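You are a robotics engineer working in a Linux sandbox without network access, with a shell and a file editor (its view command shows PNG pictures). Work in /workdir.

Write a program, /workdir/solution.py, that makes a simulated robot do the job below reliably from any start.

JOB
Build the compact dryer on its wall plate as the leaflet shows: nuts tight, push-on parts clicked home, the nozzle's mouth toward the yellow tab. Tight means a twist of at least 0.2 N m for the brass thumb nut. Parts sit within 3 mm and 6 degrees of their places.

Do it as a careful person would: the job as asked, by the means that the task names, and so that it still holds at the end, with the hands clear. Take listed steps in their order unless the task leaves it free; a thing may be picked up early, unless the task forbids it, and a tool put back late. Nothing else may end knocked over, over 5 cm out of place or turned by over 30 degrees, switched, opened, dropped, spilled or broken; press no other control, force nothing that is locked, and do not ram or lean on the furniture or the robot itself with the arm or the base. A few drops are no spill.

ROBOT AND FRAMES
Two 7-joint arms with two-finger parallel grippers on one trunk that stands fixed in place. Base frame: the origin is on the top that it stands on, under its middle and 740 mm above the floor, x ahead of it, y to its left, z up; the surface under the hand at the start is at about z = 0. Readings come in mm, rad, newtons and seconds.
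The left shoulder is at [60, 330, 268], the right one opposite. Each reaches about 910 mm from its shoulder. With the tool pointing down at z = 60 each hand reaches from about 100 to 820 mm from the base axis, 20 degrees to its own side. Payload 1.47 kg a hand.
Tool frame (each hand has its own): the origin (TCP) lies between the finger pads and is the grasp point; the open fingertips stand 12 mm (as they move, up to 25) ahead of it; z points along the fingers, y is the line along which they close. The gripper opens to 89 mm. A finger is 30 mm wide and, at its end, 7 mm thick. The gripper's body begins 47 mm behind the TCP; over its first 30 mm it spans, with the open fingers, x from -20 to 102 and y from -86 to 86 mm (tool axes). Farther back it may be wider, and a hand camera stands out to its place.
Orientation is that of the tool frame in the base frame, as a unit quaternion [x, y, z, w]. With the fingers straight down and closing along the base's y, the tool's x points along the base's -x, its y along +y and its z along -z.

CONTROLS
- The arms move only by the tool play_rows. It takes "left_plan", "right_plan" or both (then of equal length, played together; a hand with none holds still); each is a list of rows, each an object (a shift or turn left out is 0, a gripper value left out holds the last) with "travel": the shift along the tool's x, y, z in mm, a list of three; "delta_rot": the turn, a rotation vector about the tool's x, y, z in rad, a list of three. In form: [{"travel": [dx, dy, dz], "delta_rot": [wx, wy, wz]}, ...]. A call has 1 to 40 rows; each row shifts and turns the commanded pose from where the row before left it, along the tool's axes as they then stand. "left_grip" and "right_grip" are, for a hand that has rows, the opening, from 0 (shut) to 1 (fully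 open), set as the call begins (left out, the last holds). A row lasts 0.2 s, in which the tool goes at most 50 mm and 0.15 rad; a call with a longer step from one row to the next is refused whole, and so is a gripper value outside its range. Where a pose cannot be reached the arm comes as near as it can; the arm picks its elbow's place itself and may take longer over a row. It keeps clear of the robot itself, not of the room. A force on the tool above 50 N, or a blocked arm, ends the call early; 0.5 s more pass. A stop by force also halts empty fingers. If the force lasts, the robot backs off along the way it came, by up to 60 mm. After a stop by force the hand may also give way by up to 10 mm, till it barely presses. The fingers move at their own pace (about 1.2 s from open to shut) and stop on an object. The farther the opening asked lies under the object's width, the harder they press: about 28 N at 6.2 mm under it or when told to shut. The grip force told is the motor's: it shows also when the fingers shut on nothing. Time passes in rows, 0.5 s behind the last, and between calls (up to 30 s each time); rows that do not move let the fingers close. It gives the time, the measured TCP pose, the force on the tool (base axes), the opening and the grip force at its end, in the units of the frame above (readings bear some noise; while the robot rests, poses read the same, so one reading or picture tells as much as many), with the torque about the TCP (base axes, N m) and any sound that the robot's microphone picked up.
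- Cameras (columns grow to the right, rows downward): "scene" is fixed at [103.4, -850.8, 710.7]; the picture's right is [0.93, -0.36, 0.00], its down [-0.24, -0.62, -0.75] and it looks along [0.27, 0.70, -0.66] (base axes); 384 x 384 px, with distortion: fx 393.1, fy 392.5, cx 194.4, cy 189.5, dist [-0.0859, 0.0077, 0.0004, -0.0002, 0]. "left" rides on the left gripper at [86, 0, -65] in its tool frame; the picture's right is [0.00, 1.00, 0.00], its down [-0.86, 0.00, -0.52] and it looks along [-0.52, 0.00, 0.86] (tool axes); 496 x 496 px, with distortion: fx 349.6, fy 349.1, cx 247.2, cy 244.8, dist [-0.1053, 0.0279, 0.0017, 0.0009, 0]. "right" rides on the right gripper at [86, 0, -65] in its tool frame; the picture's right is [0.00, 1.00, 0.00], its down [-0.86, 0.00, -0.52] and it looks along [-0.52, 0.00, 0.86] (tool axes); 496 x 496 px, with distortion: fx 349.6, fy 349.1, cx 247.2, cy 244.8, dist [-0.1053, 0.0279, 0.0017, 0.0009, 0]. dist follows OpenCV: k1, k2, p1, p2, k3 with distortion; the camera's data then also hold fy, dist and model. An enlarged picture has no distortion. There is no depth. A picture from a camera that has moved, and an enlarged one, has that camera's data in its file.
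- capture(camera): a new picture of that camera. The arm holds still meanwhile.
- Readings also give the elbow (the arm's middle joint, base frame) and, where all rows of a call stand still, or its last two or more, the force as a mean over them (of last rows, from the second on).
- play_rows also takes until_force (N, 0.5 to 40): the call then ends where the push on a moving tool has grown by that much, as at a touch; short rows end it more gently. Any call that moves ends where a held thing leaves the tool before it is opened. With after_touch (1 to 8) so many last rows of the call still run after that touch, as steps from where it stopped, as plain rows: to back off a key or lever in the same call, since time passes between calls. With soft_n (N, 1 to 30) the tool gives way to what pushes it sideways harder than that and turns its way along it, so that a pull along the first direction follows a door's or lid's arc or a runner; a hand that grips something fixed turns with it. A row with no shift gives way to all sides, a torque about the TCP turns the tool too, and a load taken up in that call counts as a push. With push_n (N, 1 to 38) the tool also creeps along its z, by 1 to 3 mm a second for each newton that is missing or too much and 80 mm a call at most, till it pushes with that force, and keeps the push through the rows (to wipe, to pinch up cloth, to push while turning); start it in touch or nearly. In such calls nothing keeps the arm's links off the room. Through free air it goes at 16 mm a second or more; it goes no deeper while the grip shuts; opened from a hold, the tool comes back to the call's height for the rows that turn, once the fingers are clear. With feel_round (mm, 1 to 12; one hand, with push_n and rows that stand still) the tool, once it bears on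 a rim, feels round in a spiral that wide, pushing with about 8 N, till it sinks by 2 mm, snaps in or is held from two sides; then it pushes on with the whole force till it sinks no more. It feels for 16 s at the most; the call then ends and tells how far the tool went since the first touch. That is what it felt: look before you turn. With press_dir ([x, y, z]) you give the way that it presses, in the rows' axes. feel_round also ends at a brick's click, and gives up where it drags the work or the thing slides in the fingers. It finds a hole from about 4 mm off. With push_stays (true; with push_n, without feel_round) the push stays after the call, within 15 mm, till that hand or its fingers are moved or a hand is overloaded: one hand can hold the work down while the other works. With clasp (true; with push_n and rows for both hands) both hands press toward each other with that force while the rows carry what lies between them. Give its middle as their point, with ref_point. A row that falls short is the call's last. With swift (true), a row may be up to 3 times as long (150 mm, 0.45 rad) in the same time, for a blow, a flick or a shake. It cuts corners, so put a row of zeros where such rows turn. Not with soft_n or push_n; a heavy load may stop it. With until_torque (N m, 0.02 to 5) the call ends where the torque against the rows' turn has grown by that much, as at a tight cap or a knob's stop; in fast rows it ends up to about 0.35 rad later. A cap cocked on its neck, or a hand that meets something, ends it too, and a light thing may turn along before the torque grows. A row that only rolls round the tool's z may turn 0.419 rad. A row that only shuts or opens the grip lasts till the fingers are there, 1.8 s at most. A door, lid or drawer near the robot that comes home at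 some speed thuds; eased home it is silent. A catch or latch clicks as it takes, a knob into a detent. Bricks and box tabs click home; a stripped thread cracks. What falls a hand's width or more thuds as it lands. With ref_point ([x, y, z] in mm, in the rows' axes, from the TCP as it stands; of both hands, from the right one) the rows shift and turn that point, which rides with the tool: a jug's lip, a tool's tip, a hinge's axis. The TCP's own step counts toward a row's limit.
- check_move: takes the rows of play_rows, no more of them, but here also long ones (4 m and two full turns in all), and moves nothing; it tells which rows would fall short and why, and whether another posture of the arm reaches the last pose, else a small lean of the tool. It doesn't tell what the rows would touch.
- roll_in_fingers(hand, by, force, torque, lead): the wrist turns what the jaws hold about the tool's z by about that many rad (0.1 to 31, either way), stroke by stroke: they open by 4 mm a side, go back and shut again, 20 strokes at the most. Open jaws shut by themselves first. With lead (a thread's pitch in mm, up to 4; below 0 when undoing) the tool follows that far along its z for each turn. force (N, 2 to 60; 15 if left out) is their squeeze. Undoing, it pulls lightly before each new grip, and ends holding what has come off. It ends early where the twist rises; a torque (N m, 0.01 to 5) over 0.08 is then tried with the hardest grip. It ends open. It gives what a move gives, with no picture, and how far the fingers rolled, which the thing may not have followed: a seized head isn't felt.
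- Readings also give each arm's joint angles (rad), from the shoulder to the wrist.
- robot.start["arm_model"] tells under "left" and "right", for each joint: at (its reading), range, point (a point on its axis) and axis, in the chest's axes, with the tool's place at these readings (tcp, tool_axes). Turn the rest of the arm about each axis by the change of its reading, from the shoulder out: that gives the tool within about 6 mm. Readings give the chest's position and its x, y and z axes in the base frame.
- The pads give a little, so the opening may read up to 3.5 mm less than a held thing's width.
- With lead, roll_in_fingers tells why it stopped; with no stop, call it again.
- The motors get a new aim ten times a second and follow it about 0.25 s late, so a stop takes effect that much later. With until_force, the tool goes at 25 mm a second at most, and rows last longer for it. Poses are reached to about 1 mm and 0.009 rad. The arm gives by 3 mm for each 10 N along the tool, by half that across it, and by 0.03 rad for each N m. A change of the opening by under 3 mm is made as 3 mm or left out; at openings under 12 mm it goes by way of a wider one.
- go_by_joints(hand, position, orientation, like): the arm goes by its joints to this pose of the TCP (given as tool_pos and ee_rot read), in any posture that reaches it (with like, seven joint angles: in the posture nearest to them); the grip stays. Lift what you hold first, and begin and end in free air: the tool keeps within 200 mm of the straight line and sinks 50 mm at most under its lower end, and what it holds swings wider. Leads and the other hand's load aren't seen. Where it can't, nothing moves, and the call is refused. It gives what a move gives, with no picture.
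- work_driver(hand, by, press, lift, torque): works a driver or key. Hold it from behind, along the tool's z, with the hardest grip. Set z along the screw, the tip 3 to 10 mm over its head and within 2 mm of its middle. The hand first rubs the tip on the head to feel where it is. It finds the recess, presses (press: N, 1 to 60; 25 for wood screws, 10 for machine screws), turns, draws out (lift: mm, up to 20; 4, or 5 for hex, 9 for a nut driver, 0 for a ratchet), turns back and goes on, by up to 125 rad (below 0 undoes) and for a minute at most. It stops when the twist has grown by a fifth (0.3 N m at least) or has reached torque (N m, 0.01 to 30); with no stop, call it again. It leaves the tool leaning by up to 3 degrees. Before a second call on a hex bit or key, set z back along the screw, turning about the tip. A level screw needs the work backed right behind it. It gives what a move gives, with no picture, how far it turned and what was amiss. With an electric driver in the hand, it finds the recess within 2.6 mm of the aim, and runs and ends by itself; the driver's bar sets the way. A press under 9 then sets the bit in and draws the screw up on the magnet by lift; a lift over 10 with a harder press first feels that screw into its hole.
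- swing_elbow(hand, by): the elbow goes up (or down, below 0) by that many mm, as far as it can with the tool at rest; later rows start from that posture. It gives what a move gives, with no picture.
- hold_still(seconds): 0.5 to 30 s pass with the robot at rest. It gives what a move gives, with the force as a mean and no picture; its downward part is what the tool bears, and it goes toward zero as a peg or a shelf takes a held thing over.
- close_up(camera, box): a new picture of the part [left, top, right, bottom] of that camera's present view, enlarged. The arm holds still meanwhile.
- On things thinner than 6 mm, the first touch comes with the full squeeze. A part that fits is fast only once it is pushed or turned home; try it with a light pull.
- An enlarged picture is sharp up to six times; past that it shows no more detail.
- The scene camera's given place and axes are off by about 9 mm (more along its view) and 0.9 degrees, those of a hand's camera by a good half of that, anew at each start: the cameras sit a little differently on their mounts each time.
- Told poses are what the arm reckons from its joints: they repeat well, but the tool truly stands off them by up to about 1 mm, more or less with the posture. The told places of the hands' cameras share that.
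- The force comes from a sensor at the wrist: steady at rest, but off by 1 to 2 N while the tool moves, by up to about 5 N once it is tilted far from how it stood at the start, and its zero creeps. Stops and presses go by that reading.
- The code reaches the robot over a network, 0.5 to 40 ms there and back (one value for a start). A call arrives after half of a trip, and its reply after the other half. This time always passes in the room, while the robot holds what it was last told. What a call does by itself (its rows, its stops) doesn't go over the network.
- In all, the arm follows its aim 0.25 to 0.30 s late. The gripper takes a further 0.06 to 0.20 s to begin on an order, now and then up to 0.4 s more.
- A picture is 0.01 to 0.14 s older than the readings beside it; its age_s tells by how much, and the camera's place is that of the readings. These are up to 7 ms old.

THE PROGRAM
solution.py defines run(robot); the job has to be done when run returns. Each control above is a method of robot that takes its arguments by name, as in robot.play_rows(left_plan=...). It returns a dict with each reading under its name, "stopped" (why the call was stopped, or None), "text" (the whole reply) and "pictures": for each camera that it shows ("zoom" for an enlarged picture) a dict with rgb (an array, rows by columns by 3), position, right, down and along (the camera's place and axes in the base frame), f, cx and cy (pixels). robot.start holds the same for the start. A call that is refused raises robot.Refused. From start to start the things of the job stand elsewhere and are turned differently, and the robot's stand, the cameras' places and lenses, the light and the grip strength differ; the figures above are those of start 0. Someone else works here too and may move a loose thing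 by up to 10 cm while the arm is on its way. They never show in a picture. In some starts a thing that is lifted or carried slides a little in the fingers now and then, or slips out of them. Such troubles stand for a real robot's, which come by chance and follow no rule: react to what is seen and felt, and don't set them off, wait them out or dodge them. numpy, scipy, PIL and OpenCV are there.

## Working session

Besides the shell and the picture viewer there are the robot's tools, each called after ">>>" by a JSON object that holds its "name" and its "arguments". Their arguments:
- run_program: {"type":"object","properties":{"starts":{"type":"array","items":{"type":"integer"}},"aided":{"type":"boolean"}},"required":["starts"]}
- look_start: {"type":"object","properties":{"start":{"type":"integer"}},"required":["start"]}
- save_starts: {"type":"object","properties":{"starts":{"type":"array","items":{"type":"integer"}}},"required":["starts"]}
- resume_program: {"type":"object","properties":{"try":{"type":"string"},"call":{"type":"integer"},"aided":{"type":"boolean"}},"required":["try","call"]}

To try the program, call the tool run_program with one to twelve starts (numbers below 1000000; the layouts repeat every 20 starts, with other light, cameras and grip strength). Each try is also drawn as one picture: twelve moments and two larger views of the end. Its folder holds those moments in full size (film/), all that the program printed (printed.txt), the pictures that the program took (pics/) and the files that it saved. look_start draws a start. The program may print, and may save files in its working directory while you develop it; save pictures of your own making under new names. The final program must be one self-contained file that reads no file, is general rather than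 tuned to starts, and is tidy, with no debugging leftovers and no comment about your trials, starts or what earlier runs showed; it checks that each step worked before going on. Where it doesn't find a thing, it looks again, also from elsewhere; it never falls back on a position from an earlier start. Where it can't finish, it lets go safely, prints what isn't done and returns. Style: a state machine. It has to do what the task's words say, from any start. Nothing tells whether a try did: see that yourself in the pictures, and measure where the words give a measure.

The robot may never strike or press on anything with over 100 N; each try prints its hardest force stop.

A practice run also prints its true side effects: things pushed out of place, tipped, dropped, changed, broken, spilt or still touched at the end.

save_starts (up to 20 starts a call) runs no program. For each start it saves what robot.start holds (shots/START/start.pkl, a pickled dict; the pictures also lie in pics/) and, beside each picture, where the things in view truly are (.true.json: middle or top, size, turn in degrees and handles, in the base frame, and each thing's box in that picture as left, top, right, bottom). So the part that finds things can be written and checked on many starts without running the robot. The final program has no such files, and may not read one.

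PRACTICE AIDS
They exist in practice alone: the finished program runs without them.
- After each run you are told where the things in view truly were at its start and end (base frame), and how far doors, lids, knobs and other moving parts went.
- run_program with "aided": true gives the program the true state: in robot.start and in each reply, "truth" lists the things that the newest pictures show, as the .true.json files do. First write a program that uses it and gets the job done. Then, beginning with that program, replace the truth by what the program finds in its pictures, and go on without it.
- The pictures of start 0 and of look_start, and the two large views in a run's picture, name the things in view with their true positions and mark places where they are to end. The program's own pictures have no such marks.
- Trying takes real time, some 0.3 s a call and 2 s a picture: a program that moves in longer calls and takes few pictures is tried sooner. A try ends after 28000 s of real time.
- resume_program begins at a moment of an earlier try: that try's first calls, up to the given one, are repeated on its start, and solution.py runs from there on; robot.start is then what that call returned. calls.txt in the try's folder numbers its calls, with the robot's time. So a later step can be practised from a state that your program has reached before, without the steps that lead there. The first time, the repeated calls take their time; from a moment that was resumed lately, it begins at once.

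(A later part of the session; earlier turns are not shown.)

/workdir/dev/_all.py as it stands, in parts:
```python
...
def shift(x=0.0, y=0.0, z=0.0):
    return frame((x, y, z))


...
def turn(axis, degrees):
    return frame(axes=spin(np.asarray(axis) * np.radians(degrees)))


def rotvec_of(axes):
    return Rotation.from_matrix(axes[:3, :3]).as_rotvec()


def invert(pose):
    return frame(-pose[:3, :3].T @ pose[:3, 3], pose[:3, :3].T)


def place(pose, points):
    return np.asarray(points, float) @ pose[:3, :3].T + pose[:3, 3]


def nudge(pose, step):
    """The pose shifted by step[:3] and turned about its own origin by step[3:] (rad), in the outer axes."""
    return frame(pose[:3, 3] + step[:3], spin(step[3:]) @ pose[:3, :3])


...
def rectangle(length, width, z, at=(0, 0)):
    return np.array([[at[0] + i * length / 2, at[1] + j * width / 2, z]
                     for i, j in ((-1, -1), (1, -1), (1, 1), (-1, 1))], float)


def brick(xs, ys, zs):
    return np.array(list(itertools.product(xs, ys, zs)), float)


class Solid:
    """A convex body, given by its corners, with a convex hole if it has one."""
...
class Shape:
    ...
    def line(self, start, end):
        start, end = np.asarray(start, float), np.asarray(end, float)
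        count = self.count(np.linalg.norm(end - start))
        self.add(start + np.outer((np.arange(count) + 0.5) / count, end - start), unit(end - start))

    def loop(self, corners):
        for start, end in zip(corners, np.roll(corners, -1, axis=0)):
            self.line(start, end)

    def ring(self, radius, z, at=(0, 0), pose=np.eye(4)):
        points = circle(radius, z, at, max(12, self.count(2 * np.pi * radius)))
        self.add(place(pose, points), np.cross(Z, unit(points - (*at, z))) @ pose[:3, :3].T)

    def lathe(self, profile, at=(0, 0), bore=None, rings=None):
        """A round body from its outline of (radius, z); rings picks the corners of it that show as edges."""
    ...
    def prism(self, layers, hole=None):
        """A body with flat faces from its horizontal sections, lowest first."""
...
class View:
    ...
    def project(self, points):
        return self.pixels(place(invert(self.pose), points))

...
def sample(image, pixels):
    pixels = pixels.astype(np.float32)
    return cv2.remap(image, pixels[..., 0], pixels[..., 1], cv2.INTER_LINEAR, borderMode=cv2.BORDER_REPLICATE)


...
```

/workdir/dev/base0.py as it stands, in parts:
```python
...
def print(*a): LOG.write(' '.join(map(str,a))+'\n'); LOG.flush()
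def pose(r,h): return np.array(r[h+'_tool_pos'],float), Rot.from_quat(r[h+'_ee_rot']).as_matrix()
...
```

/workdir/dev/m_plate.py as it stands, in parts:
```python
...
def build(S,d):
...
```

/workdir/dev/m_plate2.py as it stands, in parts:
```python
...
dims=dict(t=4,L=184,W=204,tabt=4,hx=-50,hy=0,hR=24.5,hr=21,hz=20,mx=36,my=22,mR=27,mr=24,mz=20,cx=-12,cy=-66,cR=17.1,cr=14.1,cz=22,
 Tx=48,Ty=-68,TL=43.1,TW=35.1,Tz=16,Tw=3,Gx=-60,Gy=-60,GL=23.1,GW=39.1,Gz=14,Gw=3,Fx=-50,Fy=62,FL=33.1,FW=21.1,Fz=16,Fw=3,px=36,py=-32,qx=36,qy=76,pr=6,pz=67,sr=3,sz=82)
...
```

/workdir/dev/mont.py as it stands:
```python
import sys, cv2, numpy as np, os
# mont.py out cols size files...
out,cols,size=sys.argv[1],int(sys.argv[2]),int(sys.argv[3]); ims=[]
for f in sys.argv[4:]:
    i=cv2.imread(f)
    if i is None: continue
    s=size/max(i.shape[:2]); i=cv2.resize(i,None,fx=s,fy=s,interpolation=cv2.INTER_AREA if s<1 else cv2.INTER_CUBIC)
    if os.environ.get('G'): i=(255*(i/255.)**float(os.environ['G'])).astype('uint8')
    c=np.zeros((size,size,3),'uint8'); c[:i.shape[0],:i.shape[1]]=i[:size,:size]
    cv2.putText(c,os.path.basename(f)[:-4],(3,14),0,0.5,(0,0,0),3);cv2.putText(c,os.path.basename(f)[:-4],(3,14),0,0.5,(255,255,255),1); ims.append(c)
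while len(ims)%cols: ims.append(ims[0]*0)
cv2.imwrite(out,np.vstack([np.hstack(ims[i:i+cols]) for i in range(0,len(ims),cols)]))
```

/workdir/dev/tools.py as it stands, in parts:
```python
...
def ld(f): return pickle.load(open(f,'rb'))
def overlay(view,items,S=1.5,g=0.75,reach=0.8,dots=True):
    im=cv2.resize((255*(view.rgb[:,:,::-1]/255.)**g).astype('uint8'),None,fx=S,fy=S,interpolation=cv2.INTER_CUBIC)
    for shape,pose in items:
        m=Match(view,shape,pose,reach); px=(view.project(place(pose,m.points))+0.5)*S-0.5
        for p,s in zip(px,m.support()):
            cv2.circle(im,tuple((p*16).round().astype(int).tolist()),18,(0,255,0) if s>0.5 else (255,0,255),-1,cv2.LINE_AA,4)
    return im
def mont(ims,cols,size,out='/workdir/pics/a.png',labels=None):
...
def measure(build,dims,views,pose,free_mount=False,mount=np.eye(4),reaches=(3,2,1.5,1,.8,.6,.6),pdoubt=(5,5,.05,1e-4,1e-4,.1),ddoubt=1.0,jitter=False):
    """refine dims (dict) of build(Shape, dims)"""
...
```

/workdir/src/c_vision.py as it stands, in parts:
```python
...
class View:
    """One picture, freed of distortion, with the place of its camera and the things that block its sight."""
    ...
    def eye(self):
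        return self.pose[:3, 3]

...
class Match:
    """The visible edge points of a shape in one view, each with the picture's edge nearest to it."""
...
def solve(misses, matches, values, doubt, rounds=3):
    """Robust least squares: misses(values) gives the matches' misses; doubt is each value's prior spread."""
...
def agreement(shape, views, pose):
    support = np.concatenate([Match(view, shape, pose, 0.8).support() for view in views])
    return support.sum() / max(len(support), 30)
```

>>> {"name": "run_program", "arguments": {"starts": [0], "aided": true}}

```text
start 0: the program ran to its end; ended at 87 s after 76 calls; force stops 0; side effects: none; picture: runs/006_start0/film.png
truly, at the start (base frame, mm): white capacitor middle [221.0, 101.0, 26.0], turned 28.0 degrees; fan motor middle [200.0, -96.0, 27.0], turned -135.0 degrees; black fan housing middle [416.0, -354.0, 30.0], turned -86.0 degrees; blue timer middle [449.0, -188.0, 14.0], turned -110.0 degrees; green terminal block middle [269.0, -299.0, 8.0], turned -158.0 degrees; red fuse carrier middle [319.0, 163.0, 7.0], turned 101.0 degrees; orange fan middle [261.0, -195.0, 11.0], turned 77.0 degrees; brass thumb nut middle [160.0, -446.0, 10.0], turned -14.0 degrees; brass thumb nut middle [175.0, -337.0, 10.0], turned -63.0 degrees; yellow air filter middle [346.0, -515.0, 9.0], turned 54.0 degrees; brown heater middle [451.0, 200.0, 20.0], turned 18.0 degrees; white dryer cover middle [487.0, 377.0, 56.0], turned -75.0 degrees; air nozzle middle [214.0, 234.0, 21.0], turned 109.0 degrees; dryer wall plate middle [357.0, -10.0, 41.0], turned -90.0 degrees; dryer leaflet middle [633.0, -41.0, 133.0], turned -88.0 degrees
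truly, at the end (base frame, mm): white capacitor middle [221.0, 101.0, 26.0], turned 28.0 degrees; fan motor middle [200.0, -96.0, 27.0], turned -135.0 degrees; black fan housing middle [416.0, -354.0, 30.0], turned -86.0 degrees; blue timer middle [449.0, -188.0, 14.0], turned -110.0 degrees; green terminal block middle [269.0, -299.0, 8.0], turned -158.0 degrees; red fuse carrier middle [319.0, 163.0, 7.0], turned 101.0 degrees; orange fan middle [261.0, -195.0, 11.0], turned 77.0 degrees; brass thumb nut middle [160.0, -446.0, 10.0], turned -14.0 degrees; brass thumb nut middle [175.0, -337.0, 10.0], turned -63.0 degrees; yellow air filter middle [346.0, -515.0, 9.0], turned 54.0 degrees; brown heater middle [451.0, 200.0, 20.0], turned 18.0 degrees; white dryer cover middle [487.0, 377.0, 56.0], turned -75.0 degrees; air nozzle middle [214.0, 234.0, 21.0], turned 109.0 degrees; teal button cap middle [150.0, 157.0, 10.0], turned 5.0 degrees; dryer wall plate middle [357.0, -10.0, 41.0], turned -90.0 degrees; orange flow limiter middle [255.0, 540.0, 9.0], turned -90.0 degrees
```

```bash
cd /workdir/runs/006_start0; grep -v '^goj' log.txt | grep -vE '^(right_|chest|time_s)' | cut -c1-900; G=0.7 python3 ../../dev/mont.py ../../pics/a.png 4 450 gfront100.png gfront45.png gfront0.png gside45.png trunk?.png fing100.png fing50.png fing0.png button?.png
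```

```text
grip 1 88.7 0.0 19.3
grip 0.75 66.9 0.0 20.7
grip 0.5 44.8 0.1 22.0
grip 0.25 22.0 0.0 23.2
grip 0.1 8.0 0.0 24.4
grip 0 0.0 23.0 25.6
grip 1 88.7 0.0 27.7
wall 13.566989421844482 30.9
grip 1 88.7 0.2 35.6
grip 0.45 39.5 0.0 37.2
grip 0 0.0 23.1 38.6
grip 0.45 40.1 0.0 42.6
grip 1 88.3 0.0 49.6
grip 1 88.3 0.0 56.6
move left [320 250  35] err [-0.9 -0.1 -0.5] [0.001 0.002 0.002] None []
move left [320 250   5] err [0.2 0.6 7.4] [-0.002 -0.004  0.   ] stopped in row 13 (left hand): the force on the tool changed by as much as was asked; the commanded pose now lies on the row's line, as far along as the tool got []
[320.2, 250.6, 12.4] [-0.1, 0.5, 0.8] 88.7 60.9
[320.2, 250.6, 12.5] [0.0, 0.5, 0.4]
move left [320 250  40] err [-0.6  0.  -0.2] [0. 0. 0.] None []
grip 0.75 66.3 0.1 64.2
move left [320 250  35] err [ 1.3 -0.8  0.3] [-0.     0.004 -0.003] None []
move left [320 250   5] err [ 0.4  0.3 14.6] [ 0.001 -0.003  0.002] stopped in row 10 (left hand): the force on the tool changed by as much as was asked; the commanded pose now lies on the row's line, as far along as the tool got []
[320.4, 250.3, 19.6] [-0.2, -0.5, 1.2] 66.3 67.5
[320.4, 250.3, 19.7] [-0.5, -0.2, 0.8]
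move left [320 250  40] err [-0.3  0.8 -0.1] [0. 0. 0.] None []
grip 0.5 44.5 0.0 70.5
move left [320 250  35] err [ 0.4 -0.7  0.1] [ 0.001  0.002 -0.001] None []
move left [320 250   5] err [-0.2 -0.4 18.6] [0. 0. 0.] stopped in row 8 (left hand): the force on the tool changed by as much as was asked; the commanded pose now lies on the row's line, as far along as the tool got []
[319.8, 249.6, 23.6] [-0.5, 0.2, 0.5] 44.5 73.4
[319.8, 249.6, 23.7] [-0.5, 0.2, 0.5]
move left [320 250  40] err [-0.2 -0.4  0. ] [-0.001 -0.002  0.   ] None []
grip 0.25 22.4 0.1 76.3
move left [320 250  35] err [0.3 0.6 0.1] [ 0.001  0.002 -0.001] None []
move left [320 250   5] err [ 0.5  0.4 20.4] [0. 0. 0.] stopped in row 7 (left hand): the force on the tool changed by as much as was asked; the commanded pose now lies on the row's line, as far along as the tool got []
[320.5, 250.4, 25.4] [-0.4, 0.2, 0.9] 22.4 79.1
[320.6, 250.4, 25.4] [-0.5, 0.5, 0.4]
move left [320 250  40] err [-0.6 -0.5 -0.3] [-0.001 -0.002  0.   ] None []
grip 0 0.0 22.7 82.1
move left [320 250  35] err [0.2 0.7 0. ] [-0.002  0.001 -0.001] None []
move left [320 250   5] err [ 0.2  0.5 19.4] [0. 0. 0.] stopped in row 8 (left hand): the force on the tool changed by as much as was asked; the commanded pose now lies on the row's line, as far along as the tool got []
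[320.2, 250.5, 24.4] [-0.2, 0.8, 0.5] 0.0 84.9
[320.3, 250.5, 24.4] [0.0, 0.8, 0.0]
move left [320 250  40] err [-0.3 -0.3 -0.2] [ 0.     0.    -0.002] None []
left_tool_pos: [319.7, 249.7, 39.8]
left_ee_rot: [0.906, -0.424, 0.0, 0.0]
left_wrist_force: [-0.5, 0.6, -0.1]
left_torque: [-0.09, -0.07, -0.01]
left_gripper_width: 0.0
left_grip_force: 22.5
left_joint angles: [0.314, -0.237, -0.016, 2.946, -0.009, 0.431, -0.569]
left_elbow: [43.0, 336.1, 565.1]
left joints allow a turn about the tool's z of: [3.316, -4.189]
{'stopped': None, 'text': "left hand would fall short: row 9 (row 9: the arm would meet the robot's body; short by 19.0 mm and 0.0 rad; no clear posture reaches the last pose from here)", 'left hand would fall short': "row 9 (row 9: the arm would meet the robot's body; short by 19.0 mm and 0.0 rad; no clear posture reaches the last pose from here)", 'truth': [{'name': 'white capacitor', 'centre': [221.0, 101.0, 26.0], 'size': [27.0, 27.0, 52.0], 'yaw': 28.0, 'tilt': 0, 'foot_top_z': [0.0, 52.0]}, {'name': 'fan motor', 'centre': [200.0, -96.0, 27.0], 'size': [46.0, 46.0, 53.0], 'yaw': -135.0, 'tilt': 0, 'foot_top_z': [0.0, 53.0]}, {'name': 'black fan housing', 'centre': [416.0, -354.0, 30.0], 'size': [127.0, 92.0, 60.0], 'yaw': -86.0, 'tilt': 0, 'foot_top_z': [0.0, 60.0]}, {'name': 'blue timer', 'centre': [449.0, -188.0, 14.0], 'size': [28.0, 36.0, 42.0], 'yaw': -110.0, 'tilt': 90, 'foot_
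{'stopped': None, 'text': 'every row is in reach', 'every row is in reach': '', 'truth': [{'name': 'white capacitor', 'centre': [221.0, 101.0, 26.0], 'size': [27.0, 27.0, 52.0], 'yaw': 28.0, 'tilt': 0, 'foot_top_z': [0.0, 52.0]}, {'name': 'fan motor', 'centre': [200.0, -96.0, 27.0], 'size': [46.0, 46.0, 53.0], 'yaw': -135.0, 'tilt': 0, 'foot_top_z': [0.0, 53.0]}, {'name': 'black fan housing', 'centre': [416.0, -354.0, 30.0], 'size': [127.0, 92.0, 60.0], 'yaw': -86.0, 'tilt': 0, 'foot_top_z': [0.0, 60.0]}, {'name': 'blue timer', 'centre': [449.0, -188.0, 14.0], 'size': [28.0, 36.0, 42.0], 'yaw': -110.0, 'tilt': 90, 'foot_top_z': [0.0, 28.0]}, {'name': 'green terminal block', 'centre': [269.0, -299.0, 8.0], 'size': [32.0, 16.0, 28.0], 'yaw': -158.0, 'tilt': 90, 'foot_top_z': [0.0, 16.0]}, {'name': 'red fuse carrier', 'centre': [319.0, 163.0, 7.0], 'size': [14.0, 26.0, 32.0], 'yaw': 101.0, 
wall 33.50058174133301 86.7
```

View /workdir/pics/a.png

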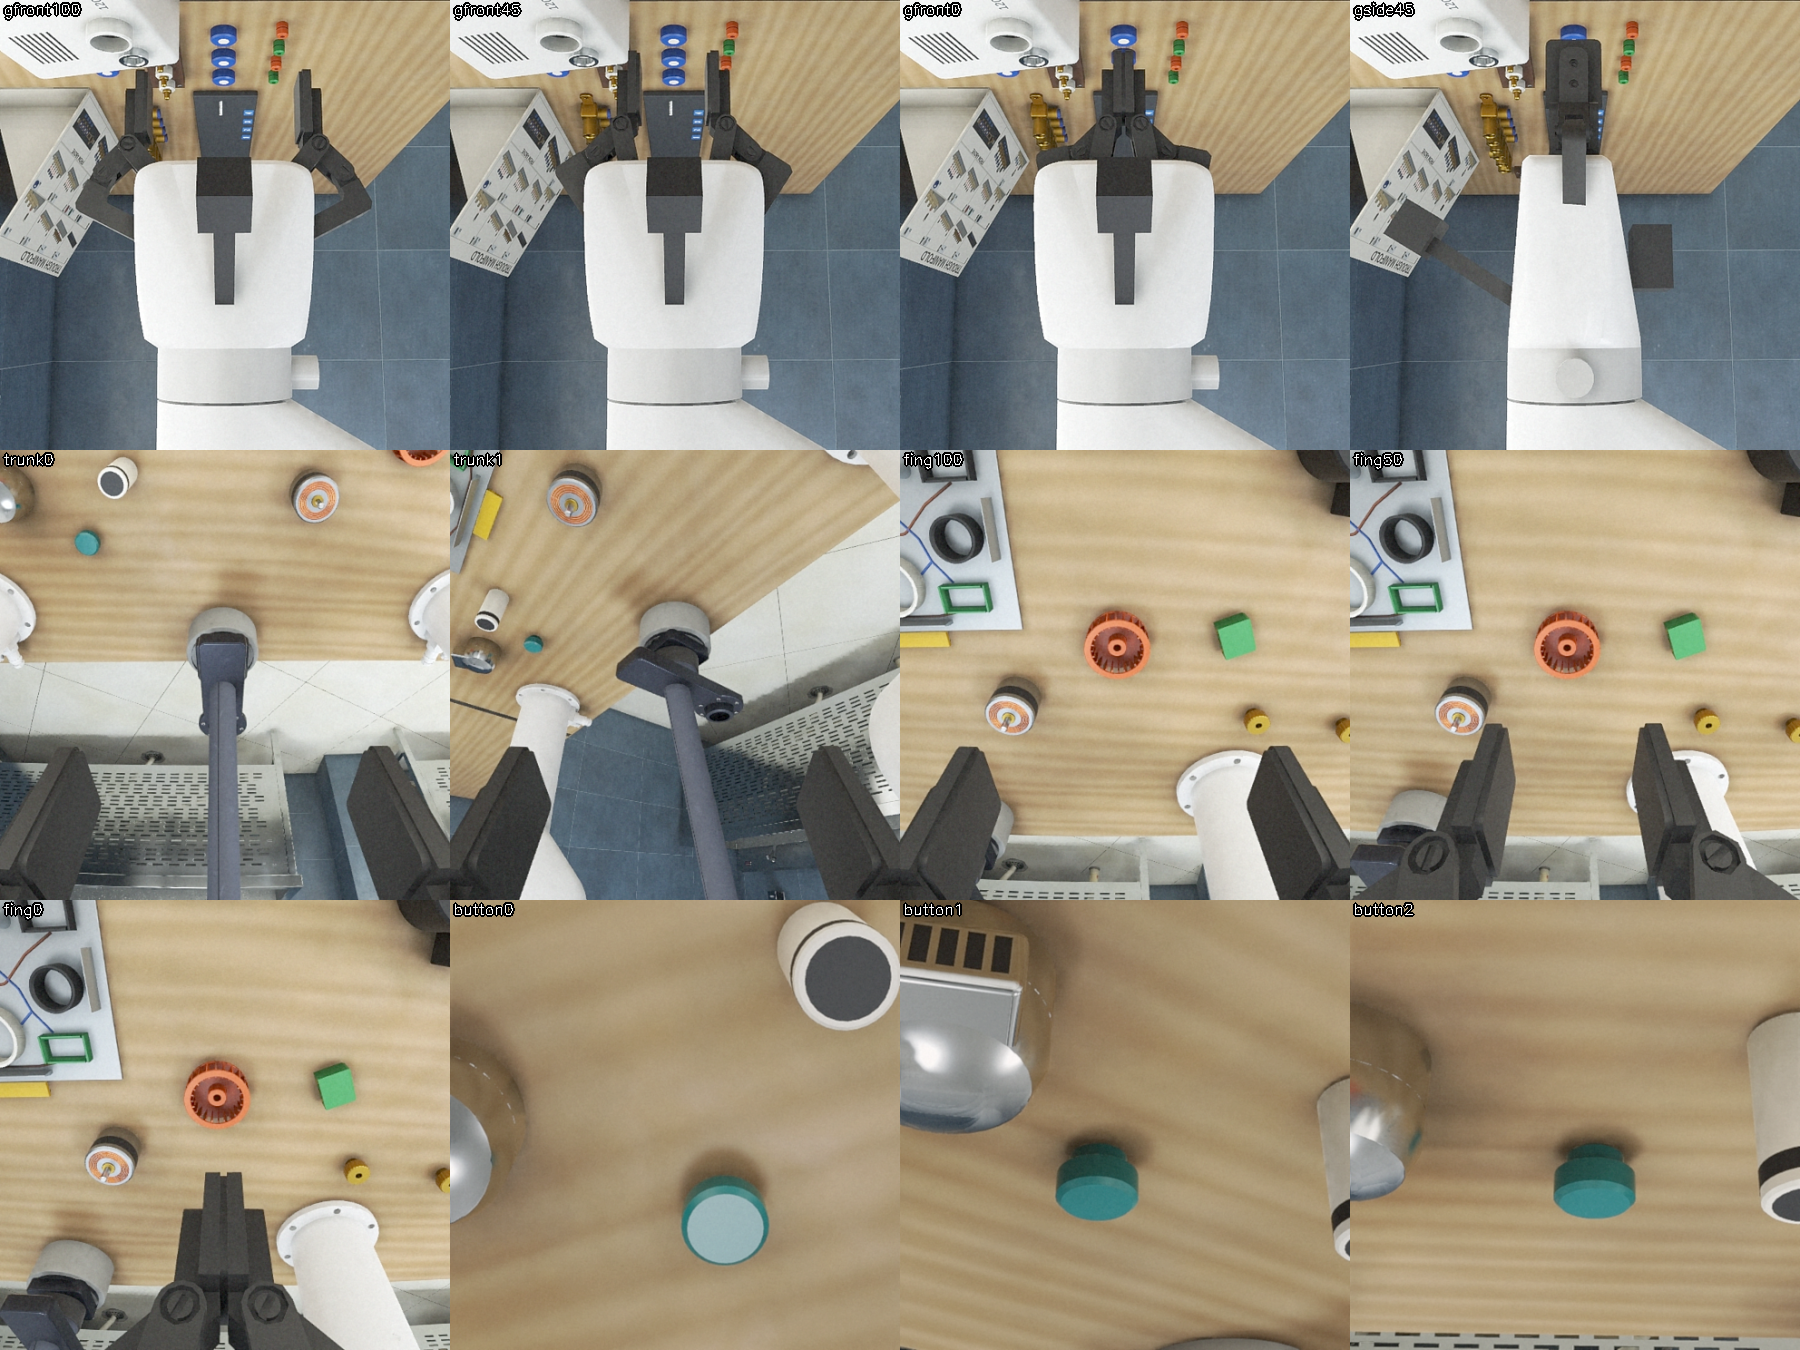

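```bash
cd /workdir
cat >> src/c_vision.py <<'E'

def calibrate(shape, views, pose, pose_doubt, reaches=(6, 4, 3, 2, 1.5, 1, 0.8)):
    """Find how a hand's camera sits on its mount, and its true focal length, from views of one fixed thing."""
    focals = [view.focal for view in views]
    doubt = np.r_[pose_doubt, 3, 3, 3, 0.012, 0.012, 0.012, 0.01, np.tile([0.3] * 3 + [0.001] * 3, len(views))]
    values = np.zeros(len(doubt))

    def arrange(v):
        mount = nudge(np.eye(4), v[6:12])
        for view, focal, wobble in zip(views, focals, v[13:].reshape(-1, 6)):
            view.pose, view.focal = nudge(view.told @ mount, wobble), focal * (1 + v[12])
        return nudge(pose, v[:6]), mount

    def misses(v):
        placed = arrange(v)[0]
        return np.concatenate([match.misses(placed) for match in matches])

    for reach in reaches:
        matches = [Match(view, shape, arrange(values)[0], reach) for view in views]
        values = solve(misses, matches, values, doubt, rounds=2)
    placed, mount = arrange(values)
    return placed, mount, 1 + values[12], agreement(shape, views, placed)

E
cd dev; cat > m_cal.py <<'E'
from tools import *
import time
exec(open('m_plate2.py').read().split('sh=build')[0].split('\n',1)[1])
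dims.update(pz=66.6,hz=20.4,t=3.8)
sh=build(Shape,dims); cal={}
for h,fs in (('left',[f'004_start0/plate{i}z' for i in range(6)]),('right',[f'006_start0/rplate{i}' for i in range(5)])):
    views=[View(ld(f'/workdir/runs/{f}.pkl')['pic']) for f in fs if os.path.exists(f'/workdir/runs/{f}.pkl')]
    t=time.time(); P,M,F,a=calibrate(sh,views,shift(365,-10,0),[10,10,.3,.001,.001,.1]); print(h,len(views),P[:3,3],np.degrees(rotvec_of(P)),M[:3,3],np.degrees(rotvec_of(M)),F,a,time.time()-t)
    print(np.array([np.r_[(v.pose-v.told@M)[:3,3],1000*rotvec_of(v.pose@invert(v.told@M))] for v in views]))
    cal[h]=(M,F)
pickle.dump(cal,open('cal0.pkl','wb'))
E
python3 m_cal.py
cat > m_parts.py <<'E'
from tools import *
cal=ld('cal0.pkl')
def V(name,h,run='005'):
    o=[]
    for f in sorted(glob.glob(f'/workdir/runs/{run}_start0/{name}?.pkl')):
        v=View(ld(f)['pic'],cal[h][0]); v.focal*=cal[h][1]; o.append(v)
    return o
J={}
def job(name,h,pose,run='005',**dims):
    def deco(f): J[name]=(f,dims,h,pose,run)
    return deco
@job('cap','left',shift(221,101),R=13.5,c=1.2,H=52,b0=42,b1=48,r=10.8)
def _(S,d):
    s=S(1.5); s.lathe([(d['R']-d['c'],0),(d['R'],d['c']),(d['R'],d['H']-d['c']),(d['R']-d['c'],d['H'])]); s.ring(d['R'],d['b0']); s.ring(d['R'],d['b1']); s.ring(d['r'],d['H']); return s
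@job('motor','right',shift(200,-96),R=23,c=1.5,H=35,b0=16,b1=29,ro=18.8,ri=10.7,rb=6,zb=36.5,rs=3,zs=53)
def _(S,d):
    s=S(1.5); s.lathe([(d['R']-d['c'],0),(d['R'],d['c']),(d['R'],d['H']-d['c']),(d['R']-d['c'],d['H'])]); s.ring(d['R'],d['b0']); s.ring(d['R'],d['b1']); s.ring(d['ro'],d['H']);s.ring(d['ri'],d['H'])
    s.lathe([(d['rb'],d['H']),(d['rb'],d['zb'])],rings=[1]); s.lathe([(d['rs'],d['zb']),(d['rs'],d['zs']-1),(d['rs']-1,d['zs'])]); return s
@job('fan','right',shift(261,-195),R=28,H=22,r=22.5,hub=7.5,hole=3.4,hz=18,b=2,t=20)
def _(S,d):
    s=S(1.5); s.lathe([(d['R'],0),(d['R'],d['H'])],bore=d['r']); s.ring(d['r'],d['H']); s.ring(d['R'],d['b']); s.ring(d['R'],d['t']); s.lathe([(d['hub'],2),(d['hub'],d['hz'])],rings=[1]); s.ring(d['hole'],d['hz']); return s
@job('nut','right',shift(175,-337),R=12.3,H=20,z0=8,r=8,hole=3.3,top=11.3)
def _(S,d):
    s=S(1); s.lathe([(d['r'],0),(d['r'],d['z0'])],rings=[0]); s.lathe([(d['R'],d['z0']),(d['R'],d['H']-1),(d['top'],d['H'])],rings=[0,2]); s.ring(d['hole'],d['H']); return s
@job('filter','right',shift(346,-515),R=26.3,H=18,g1=5,g2=10,g3=15,g4=20)
def _(S,d):
    s=S(1.5); s.lathe([(d['R'],0),(d['R'],d['H'])])
    for k in '1234': s.ring(d['g'+k],d['H'])
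    return s
@job('button','left',shift(150,157),run='006',R=14,H=19,z0=8,z1=17,r=10,top=12)
def _(S,d):
    s=S(1); s.lathe([(d['r'],0),(d['r'],d['z0'])],rings=[0]); s.lathe([(d['R'],d['z0']),(d['R'],d['z1']),(d['top'],d['H'])]); return s
@job('heater','left',shift(451,200,20)@turn(Z,2)@turn(Y,-90)@shift(z=-39),R=20,H=78,w=14,r=17,c=1.5)
def _(S,d):
    s=S(1.5); s.lathe([(d['R']-d['c'],0),(d['R'],d['c']),(d['R'],d['H'])]); s.ring(d['R'],d['w']); s.ring(d['r'],d['H']); return s
@job('housing','right',shift(416,-354)@turn(Z,4)@shift(14.5),R=31.5,H=46,cR=19,cr=16,top=60,e=54,er=9.5,hole=4,ew=7,ox=60.5,ow=30,oz0=8,oz1=36)
def _(S,d):
    s=S(2); s.lathe([(d['R'],0),(d['R'],d['H'])]); s.lathe([(d['cR'],d['H']),(d['cR'],d['top'])],bore=d['cr']); s.ring(d['cr'],d['top'])
    for k in (-1,1):
        s.lathe([(d['er'],d['H']-3),(d['er'],d['H'])],(0,k*d['e']),rings=[1]); s.ring(d['hole'],d['H'],(0,k*d['e']))
        for j in (-1,1): s.line((j*d['ew'],k*32,d['H']),(j*d['ew'],k*46,d['H']))
    s.prism([rectangle(d['ox']-25,d['ow'],z,(-(d['ox']+25)/2,0)) for z in (d['oz0'],d['oz1'])]); return s
@job('cover','left',shift(487,377)@turn(Z,15),L=175,W=195,H=98,top=112,R=22,r=18,cx=-50,cy=0,bx=-50,by=55,bR=15,bz=106,br=10,gx=13,gp=7,gy=22,gw=64,gt=2.5)
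def _(S,d):
    s=S(3); s.solids.append(Solid(brick((-d['L']/2,d['L']/2),(-d['W']/2,d['W']/2),(0,d['H']-2))))
    for z,i in ((0,0),(d['H']-1.5,1.5)):
        for k in (-1,1):
            s.line((k*(d['L']/2-i),-85,z),(k*(d['L']/2-i),85,z)); s.line((-75,k*(d['W']/2-i),z),(75,k*(d['W']/2-i),z))
    at=(d['cx'],d['cy']); s.lathe([(d['R'],d['H']),(d['R'],d['top'])],at,bore=d['r']); s.ring(d['r'],d['top'],at); s.ring(d['r'],d['H'],at)
    at=(d['bx'],d['by']); s.lathe([(d['bR'],d['H']),(d['bR'],d['bz'])],at,bore=d['br']); s.ring(d['br'],d['bz'],at)
    for k in range(7): s.loop(rectangle(d['gt'],d['gw'],d['H'],(d['gx']+k*d['gp'],d['gy'])))
    return s
@job('nozzle','left',shift(214,234)@turn(Z,199)@shift(5),R=27,z1=16,r2=25,z2=28,r3=20,z3=38,mx=37,mw=34,m0=20,m1=38,sp=6,sw=4,s0=23,s1=35)
def _(S,d):
    s=S(1.5); s.lathe([(d['R'],0),(d['R'],d['z1']),(d['r2'],d['z2']),(d['r3'],d['z3'])],rings=[0,1,3])
    s.prism([rectangle(d['mx']-10,d['mw'],z,(-(d['mx']+10)/2,0)) for z in (d['m0'],d['m1'])])
    for k in range(-2,3): s.loop(np.array([[-d['mx'],k*d['sp']+a*d['sw']/2,z] for a,z in ((-1,d['s0']),(1,d['s0']),(1,d['s1']),(-1,d['s1']))]))
    return s
if __name__=='__main__':
    ims=[]
    for n in sys.argv[1:]:
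        f,d,h,P,run=J[n]; vs=V(n,h,run); print('==',n)
        sh,P,M=measure(f,d,vs,P,mount=cal[h][0],jitter=0.3,ddoubt=0.3,reaches=(4,3,2.5,2,1.5,1.2,1,.8,.6,.6))
        ims+=[overlay(v,[(sh,P)]) for v in vs[-2:]]
    mont(ims,4,470)
E
python3 m_parts.py cap motor fan nut filter button | grep -v jit
```

```text
left 6 [365.25  -9.7   -0.22] [-0.19 -0.01  0.08] [1.49 0.61 2.92] [ 0.49 -0.54 -0.76] 0.9822337934084473 0.6110309170800919 0.9338083267211914
[[-0.37 -0.03  0.54 -0.9  -1.11 -0.81]
 [ 0.11  0.01 -0.1   1.03 -0.2   1.19]
 [ 0.34  0.43  0.37  1.3  -1.32 -2.12]
 [-0.24 -0.38 -0.28  0.32  0.59  0.34]
 [-0.1   0.04  0.01  0.99  1.99  0.19]
 [ 0.26 -0.07 -0.32  0.35  0.31  1.45]]
right 5 [365.16  -9.45  -0.11] [ 0.03 -0.13 -0.13] [ 0.52 -1.16  6.65] [-0.27  0.09  0.26] 0.9903603797653331 0.744696943455207 0.6867685317993164
[[-0.06 -0.12 -0.46 -0.55  0.81  0.84]
 [-0.02  0.13  0.58  0.08  0.2  -0.79]
 [-0.29 -0.05  0.12  0.02  0.71 -0.84]
 [ 0.06  0.22 -0.27 -0.71  0.81 -0.19]
 [ 0.31 -0.18  0.14 -0.68  0.67  0.75]]
== cap
dims {'R': 13.57, 'c': 1.08, 'H': 52.12, 'b0': 42.03, 'b1': 47.87, 'r': 10.83}
pose [221.14 100.66   0.01] -0.0 agree 0.888
== motor
dims {'R': 23.03, 'c': 1.54, 'H': 35.72, 'b0': 17.46, 'b1': 29.51, 'ro': 18.81, 'ri': 11.1, 'rb': 6.01, 'zb': 37.14, 'rs': 3.01, 'zs': 52.72}
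pose [200.21 -95.45   0.01] -0.03 agree 0.925
== fan
dims {'R': 28.04, 'H': 21.48, 'r': 22.44, 'hub': 7.97, 'hole': 3.38, 'hz': 18.22, 'b': 2.34, 't': 20.1}
pose [ 261.02 -195.26   -0.  ] -0.0 agree 0.894
== nut
dims {'R': 12.45, 'H': 19.69, 'z0': 8.84, 'r': 7.57, 'hole': 3.4, 'top': 11.48}
pose [ 175.9  -337.57    0.01] 0.0 agree 0.934
== filter
dims {'R': 26.47, 'H': 17.91, 'g1': 4.99, 'g2': 9.96, 'g3': 14.95, 'g4': 19.92}
pose [ 346.07 -514.64    0.  ] 0.01 agree 0.795
== button
dims {'R': 13.98, 'H': 18.26, 'z0': 7.68, 'z1': 16.24, 'r': 9.46, 'top': 12.05}
pose [148.99 155.56  -0.01] -0.0 agree 0.885
```

```bash
cd /workdir/dev; python3 m_parts.py heater housing cover nozzle | grep -v jit
```

```text
== heater
dims {'R': 19.72, 'H': 77.74, 'w': 14.44, 'r': 17.24, 'c': 1.24}
pose [489.59 203.12  20.01] 3.62 agree 0.194
== housing
dims {'R': 32.91, 'H': 45.93, 'cR': 18.54, 'cr': 15.79, 'top': 60.01, 'e': 53.78, 'er': 9.57, 'hole': 3.84, 'ew': 7.75, 'ox': 59.92, 'ow': 29.96, 'oz0': 8.02, 'oz1': 35.93}
pose [ 429.43 -353.65   -0.02] 5.35 agree 0.342
== cover
dims {'L': 175.86, 'W': 195.73, 'H': 97.51, 'top': 112.17, 'R': 21.27, 'r': 17.83, 'cx': -50.28, 'cy': 0.08, 'bx': -50.14, 'by': 55.49, 'bR': 14.76, 'bz': 106.49, 'br': 9.85, 'gx': 11.94, 'gp': 6.99, 'gy': 22.16, 'gw': 65.14, 'gt': 4.27}
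pose [488.   377.08  -0.  ] 15.36 agree 0.691
== nozzle
dims {'R': 27.04, 'z1': 16.13, 'r2': 25.14, 'z2': 28.01, 'r3': 20.66, 'z3': 38.32, 'mx': 36.96, 'mw': 33.92, 'm0': 20.61, 'm1': 37.77, 'sp': 6.02, 'sw': 4.13, 's0': 21.82, 's1': 34.95}
pose [209.16 231.94   0.  ] -160.7 agree 0.498
```

View /workdir/pics/a.png

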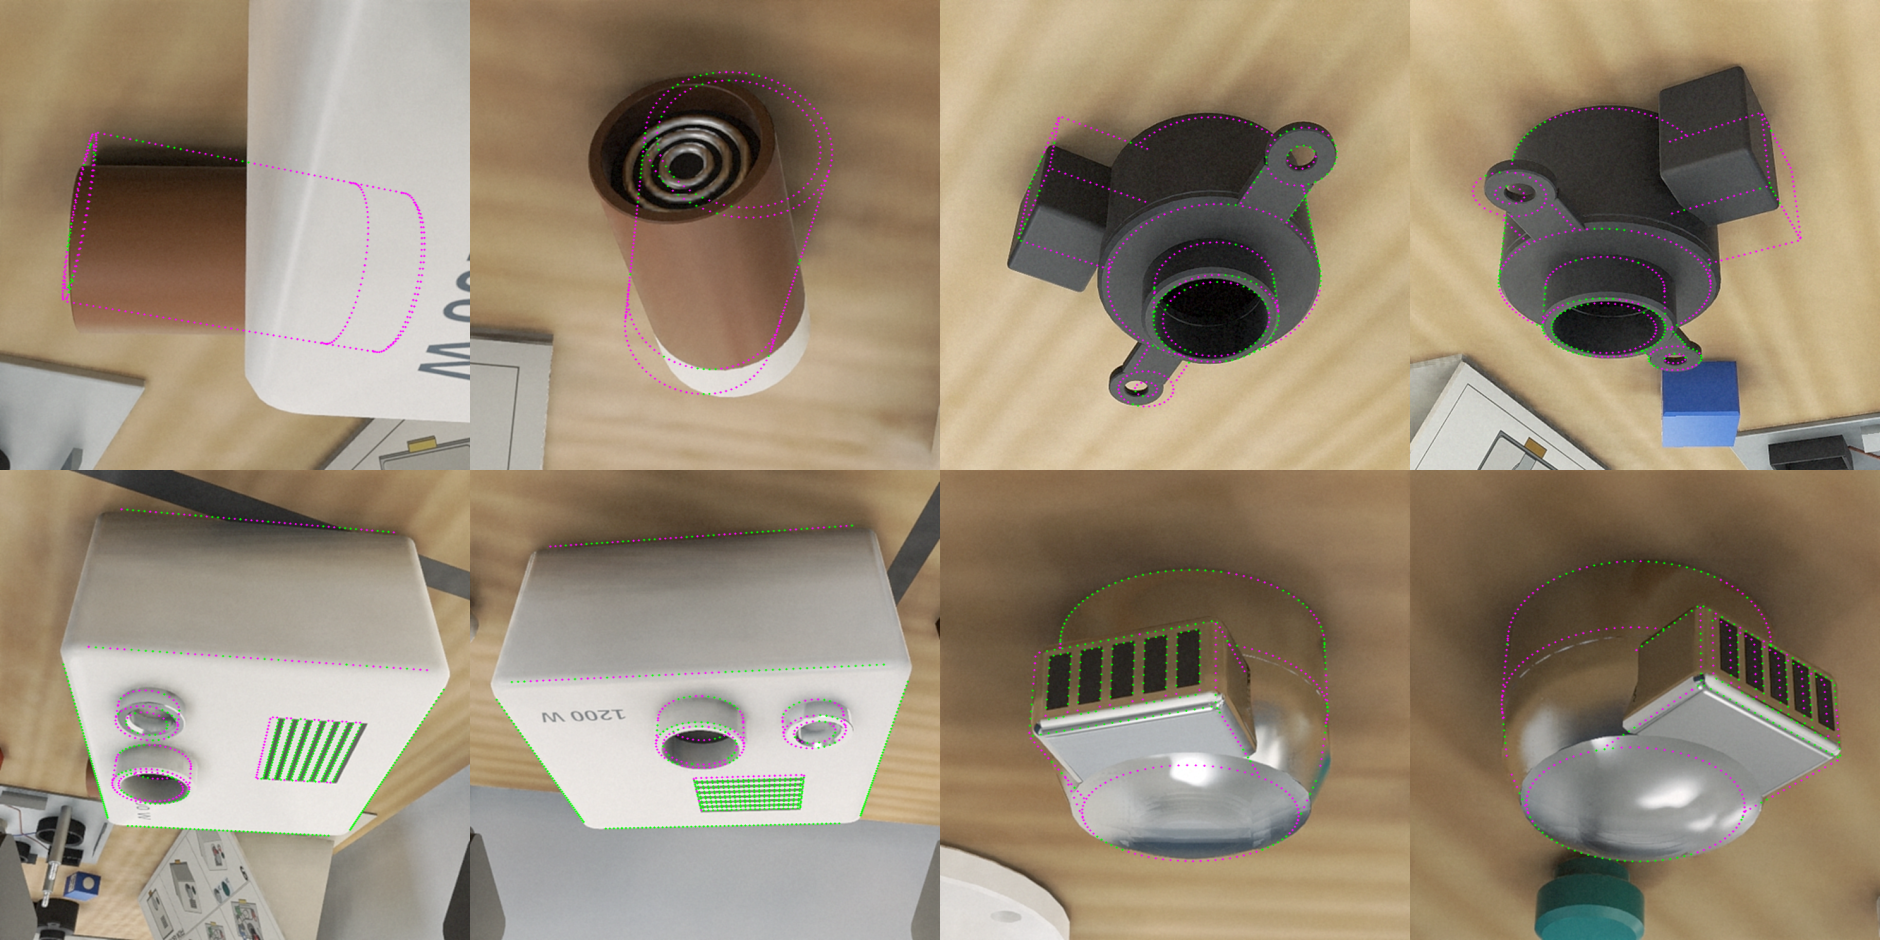

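```bash
cd /workdir/dev; cat >> tools.py <<'E'
def rect(view,pose,z,half,S,grid=10,g=0.7):
    a=np.arange(-half,half,1/S); U,W=np.meshgrid(a,a,indexing='ij')
    px=view.project(place(pose,np.dstack([U,W,np.full(U.shape,z)]).reshape(-1,3))).reshape(len(a),len(a),2)
    im=(255*(sample(view.rgb,px)[:,:,::-1]/255.)**g).astype('uint8'); o=im.copy()
    for k in range(-int(half/grid),int(half/grid)+1):
        p=int(round((k*grid+half)*S)); c=(0,0,255) if k==0 else (255,255,0)
        cv2.line(o,(p,0),(p,len(a)),c,1); cv2.line(o,(0,p),(len(a),p),c,1)
    im=cv2.addWeighted(im,0.7,o,0.3,0)
    for k in range(-int(half/grid),int(half/grid)+1,2):
        p=int(round((k*grid+half)*S)); cv2.putText(im,str(k*grid),(p-10,12),0,0.4,(0,0,255),1); cv2.putText(im,str(k*grid),(0,p+4),0,0.4,(0,0,255),1)
    return im
E
python3 - <<'E'
from m_parts import *
v=View(ld('/workdir/runs/004_start0/plate0z.pkl')['pic'],cal['left'][0]); v.focal*=cal['left'][1]
mont([rect(V('housing','right')[0],shift(430,-353.5)@turn(Z,4),48,70,5),rect(V('cover','left')[0],shift(487,377)@turn(Z,15),98,105,3.33),rect(v,shift(365,-10),5,112,3.125)],3,700)
E
```

```text
(no output)
```

View /workdir/pics/a.png

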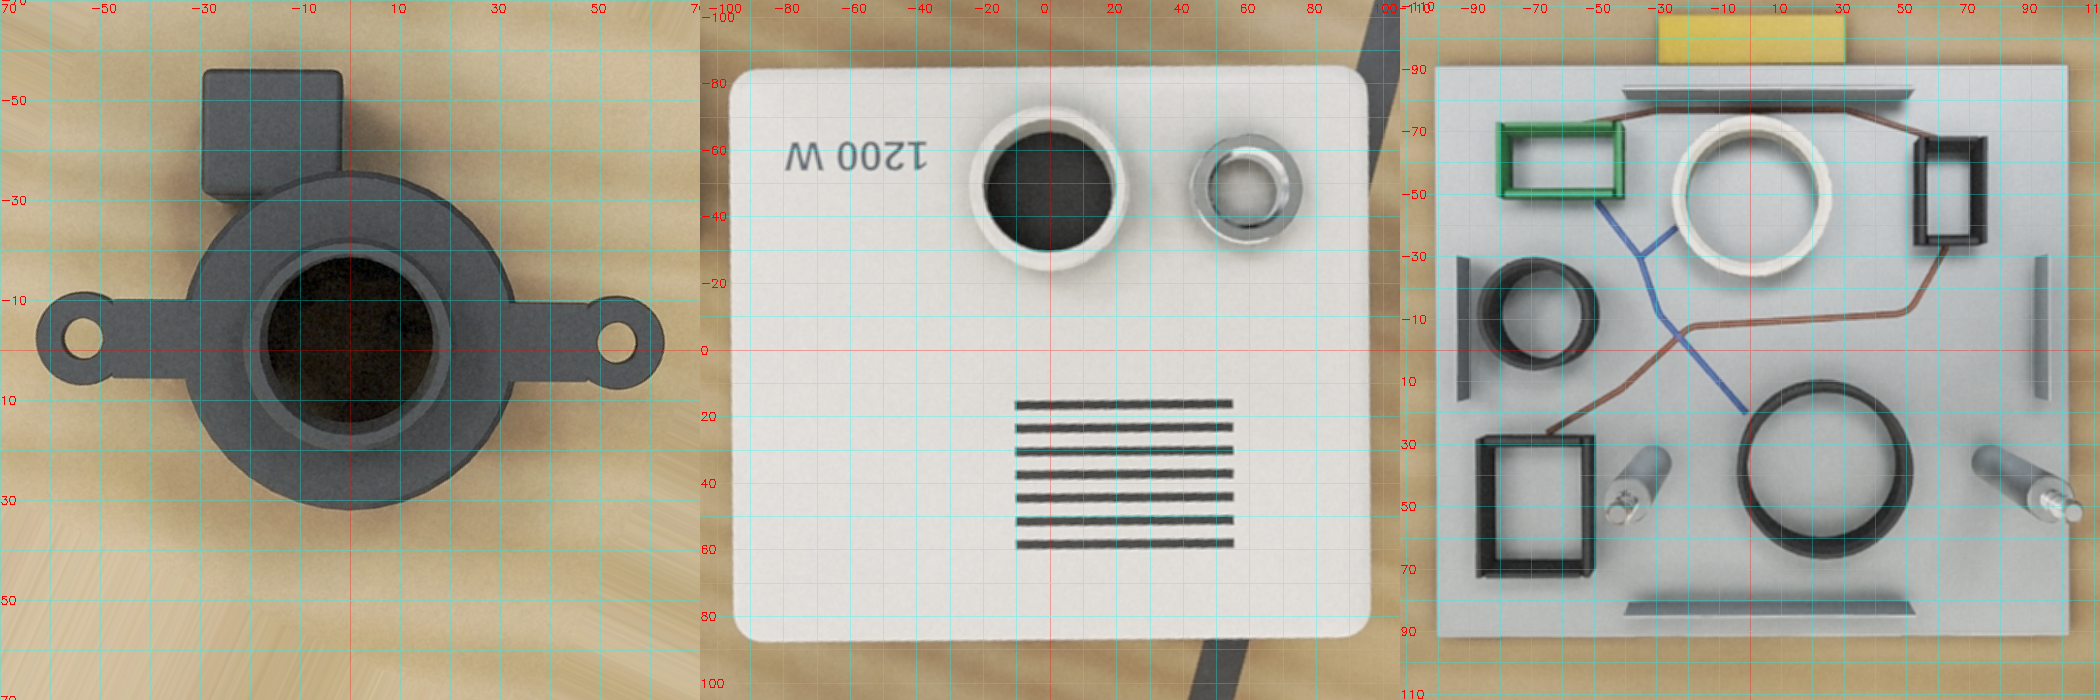

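```bash
cd /workdir/dev; python3 - <<'E'
from tools import *
cal=ld('cal0.pkl'); cal['left']=(nudge(np.eye(4),np.r_[0.2,-0.7,1.0,np.radians([0.3,-0.4,-0.69])]),0.988); pickle.dump(cal,open('cal0.pkl','wb'))
s=open('m_parts.py').read()
s=s.replace("turn(Z,2)@turn(Y,-90)","turn(Z,18)@turn(Y,-90)")
s=s.replace("shift(416,-354)@turn(Z,4)@shift(14.5),R=31.5,H=46,cR=19,cr=16,top=60,e=54,er=9.5,hole=4,ew=7,ox=60.5,ow=30,oz0=8,oz1=36","shift(428.3,-353.6)@turn(Z,3.6),R=33,H=47,cR=19.5,cr=16,top=60,e=54,er=9.5,hole=4,ew=8,ox=59,ow=30,oy=-16,oz0=8,oz1=38,ez=3.5")
s=s.replace("(-(d['ox']+25)/2,0))","(-(d['ox']+29)/2,d['oy']))").replace("d['ox']-25","d['ox']-29").replace("(d['er'],d['H']-3),(d['er'],d['H'])],(0,k*d['e']),rings=[1])","(d['er'],d['H']-3),(d['er'],d['H'])],(0,k*d['e']),rings=[1]); s.ring(d['er'],d['H']-d['ez'],(0,k*d['e']))")
s=s.replace("r=18,cx=-50,cy=0,bx=-50,by=55,bR=15,bz=106,br=10,gx=13","r=18.5,cx=-50,cy=0,bx=-50,by=56,bR=15,bz=106,br=10,gx=15").replace("r2=25,z2=28,r3=20,z3=38","r2=26,z2=26,r3=23,z3=37")
s=s.replace("if __name__","""def block(S,d):
    s=S(1.5); s.prism([rectangle(d['L']-2*d['c'],d['W']-2*d['c'],0),rectangle(d['L'],d['W'],d['c']),rectangle(d['L'],d['W'],d['H'])]); return s
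@job('fuse','left',shift(319,163,7)@turn(Z,101)@turn(Y,-90)@turn(Z,90)@shift(z=-16),L=26,W=14,H=32,c=1.5,a=18,b=6)
def _(S,d):
    s=block(S,d); s.loop(rectangle(d['a'],d['b'],d['H'])); return s
@job('timer','right',shift(449,-188,14)@turn(Z,-110)@turn(Y,-90)@turn(Z,90)@shift(z=-21),L=36,W=28,H=42,c=1.5,r=8,w=24,z0=20,z1=36)
def _(S,d):
    s=block(S,d); s.ring(d['r'],d['H'])
    for k in (-1,1): s.loop(np.array([[k*d['L']/2,a*d['w']/2,z] for a,z in ((-1,d['z0']),(1,d['z0']),(1,d['z1']),(-1,d['z1']))]))
    return s
@job('term','right',shift(269,-299,8)@turn(Z,112)@turn(Y,-90)@turn(Z,90)@shift(z=-14),L=32,W=16,H=28,c=1.5,r=3,p=10)
def _(S,d):
    s=block(S,d)
    for k in (-1,0,1): s.ring(d['r'],d['H'],(k*d['p'],0))
    return s
if __name__""").replace("for v in vs[-2:]]","for v in vs[:1]+vs[-1:]]").replace("mont(ims,4,470)","mont(ims,5,380)")
open('m_parts.py','w').write(s)
E
python3 m_parts.py button cap | grep -v jit; python3 m_parts.py heater housing cover nozzle fuse timer term | grep -v jit
```

```text
== button
dims {'R': 13.98, 'H': 18.24, 'z0': 7.67, 'z1': 16.2, 'r': 9.45, 'top': 12.07}
pose [149.33 156.13  -0.01] 0.0 agree 0.886
== cap
dims {'R': 13.6, 'c': 1.08, 'H': 52.01, 'b0': 41.91, 'b1': 47.74, 'r': 10.87}
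pose [221.48 101.25  -0.01] -0.0 agree 0.901
== heater
dims {'R': 20.04, 'H': 77.88, 'w': 16.08, 'r': 17.01, 'c': 1.64}
pose [488.29 212.35  20.01] 19.83 agree 0.719
== housing
dims {'R': 34.26, 'H': 46.0, 'cR': 19.28, 'cr': 17.05, 'top': 60.21, 'e': 53.97, 'er': 9.49, 'hole': 4.06, 'ew': 7.95, 'ox': 57.77, 'ow': 30.46, 'oy': -16.08, 'oz0': 8.03, 'oz1': 37.6, 'ez': 3.49}
pose [ 427.86 -353.64   -0.  ] 3.55 agree 0.612
== cover
dims {'L': 175.99, 'W': 195.78, 'H': 97.51, 'top': 112.17, 'R': 21.36, 'r': 19.12, 'cx': -50.45, 'cy': 0.24, 'bx': -50.04, 'by': 56.19, 'bR': 14.31, 'bz': 106.34, 'br': 9.82, 'gx': 15.32, 'gp': 7.01, 'gy': 21.99, 'gw': 65.46, 'gt': 2.71}
pose [487.89 376.68  -0.01] 15.32 agree 0.74
== nozzle
dims {'R': 27.13, 'z1': 17.37, 'r2': 26.05, 'z2': 25.96, 'r3': 22.99, 'z3': 36.81, 'mx': 37.27, 'mw': 34.08, 'm0': 20.66, 'm1': 37.94, 'sp': 6.01, 'sw': 4.18, 's0': 21.8, 's1': 34.94}
pose [209.51 232.35   0.01] -160.76 agree 0.645
== fuse
dims {'L': 26.14, 'W': 14.03, 'H': 31.9, 'c': 0.07, 'a': 18.06, 'b': 6.26}
pose [316.68 178.13   7.01] -168.79 agree 0.834
== timer
dims {'L': 36.14, 'W': 28.07, 'H': 42.12, 'c': 1.26, 'r': 8.02, 'w': 24.19, 'z0': 20.07, 'z1': 36.15}
pose [ 441.85 -207.36   14.02] -19.84 agree 0.856
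== term
dims {'L': 32.07, 'W': 16.01, 'H': 27.46, 'c': 0.02, 'r': 3.09, 'p': 10.07}
pose [ 263.82 -285.8     8.  ] -157.86 agree 0.776
```

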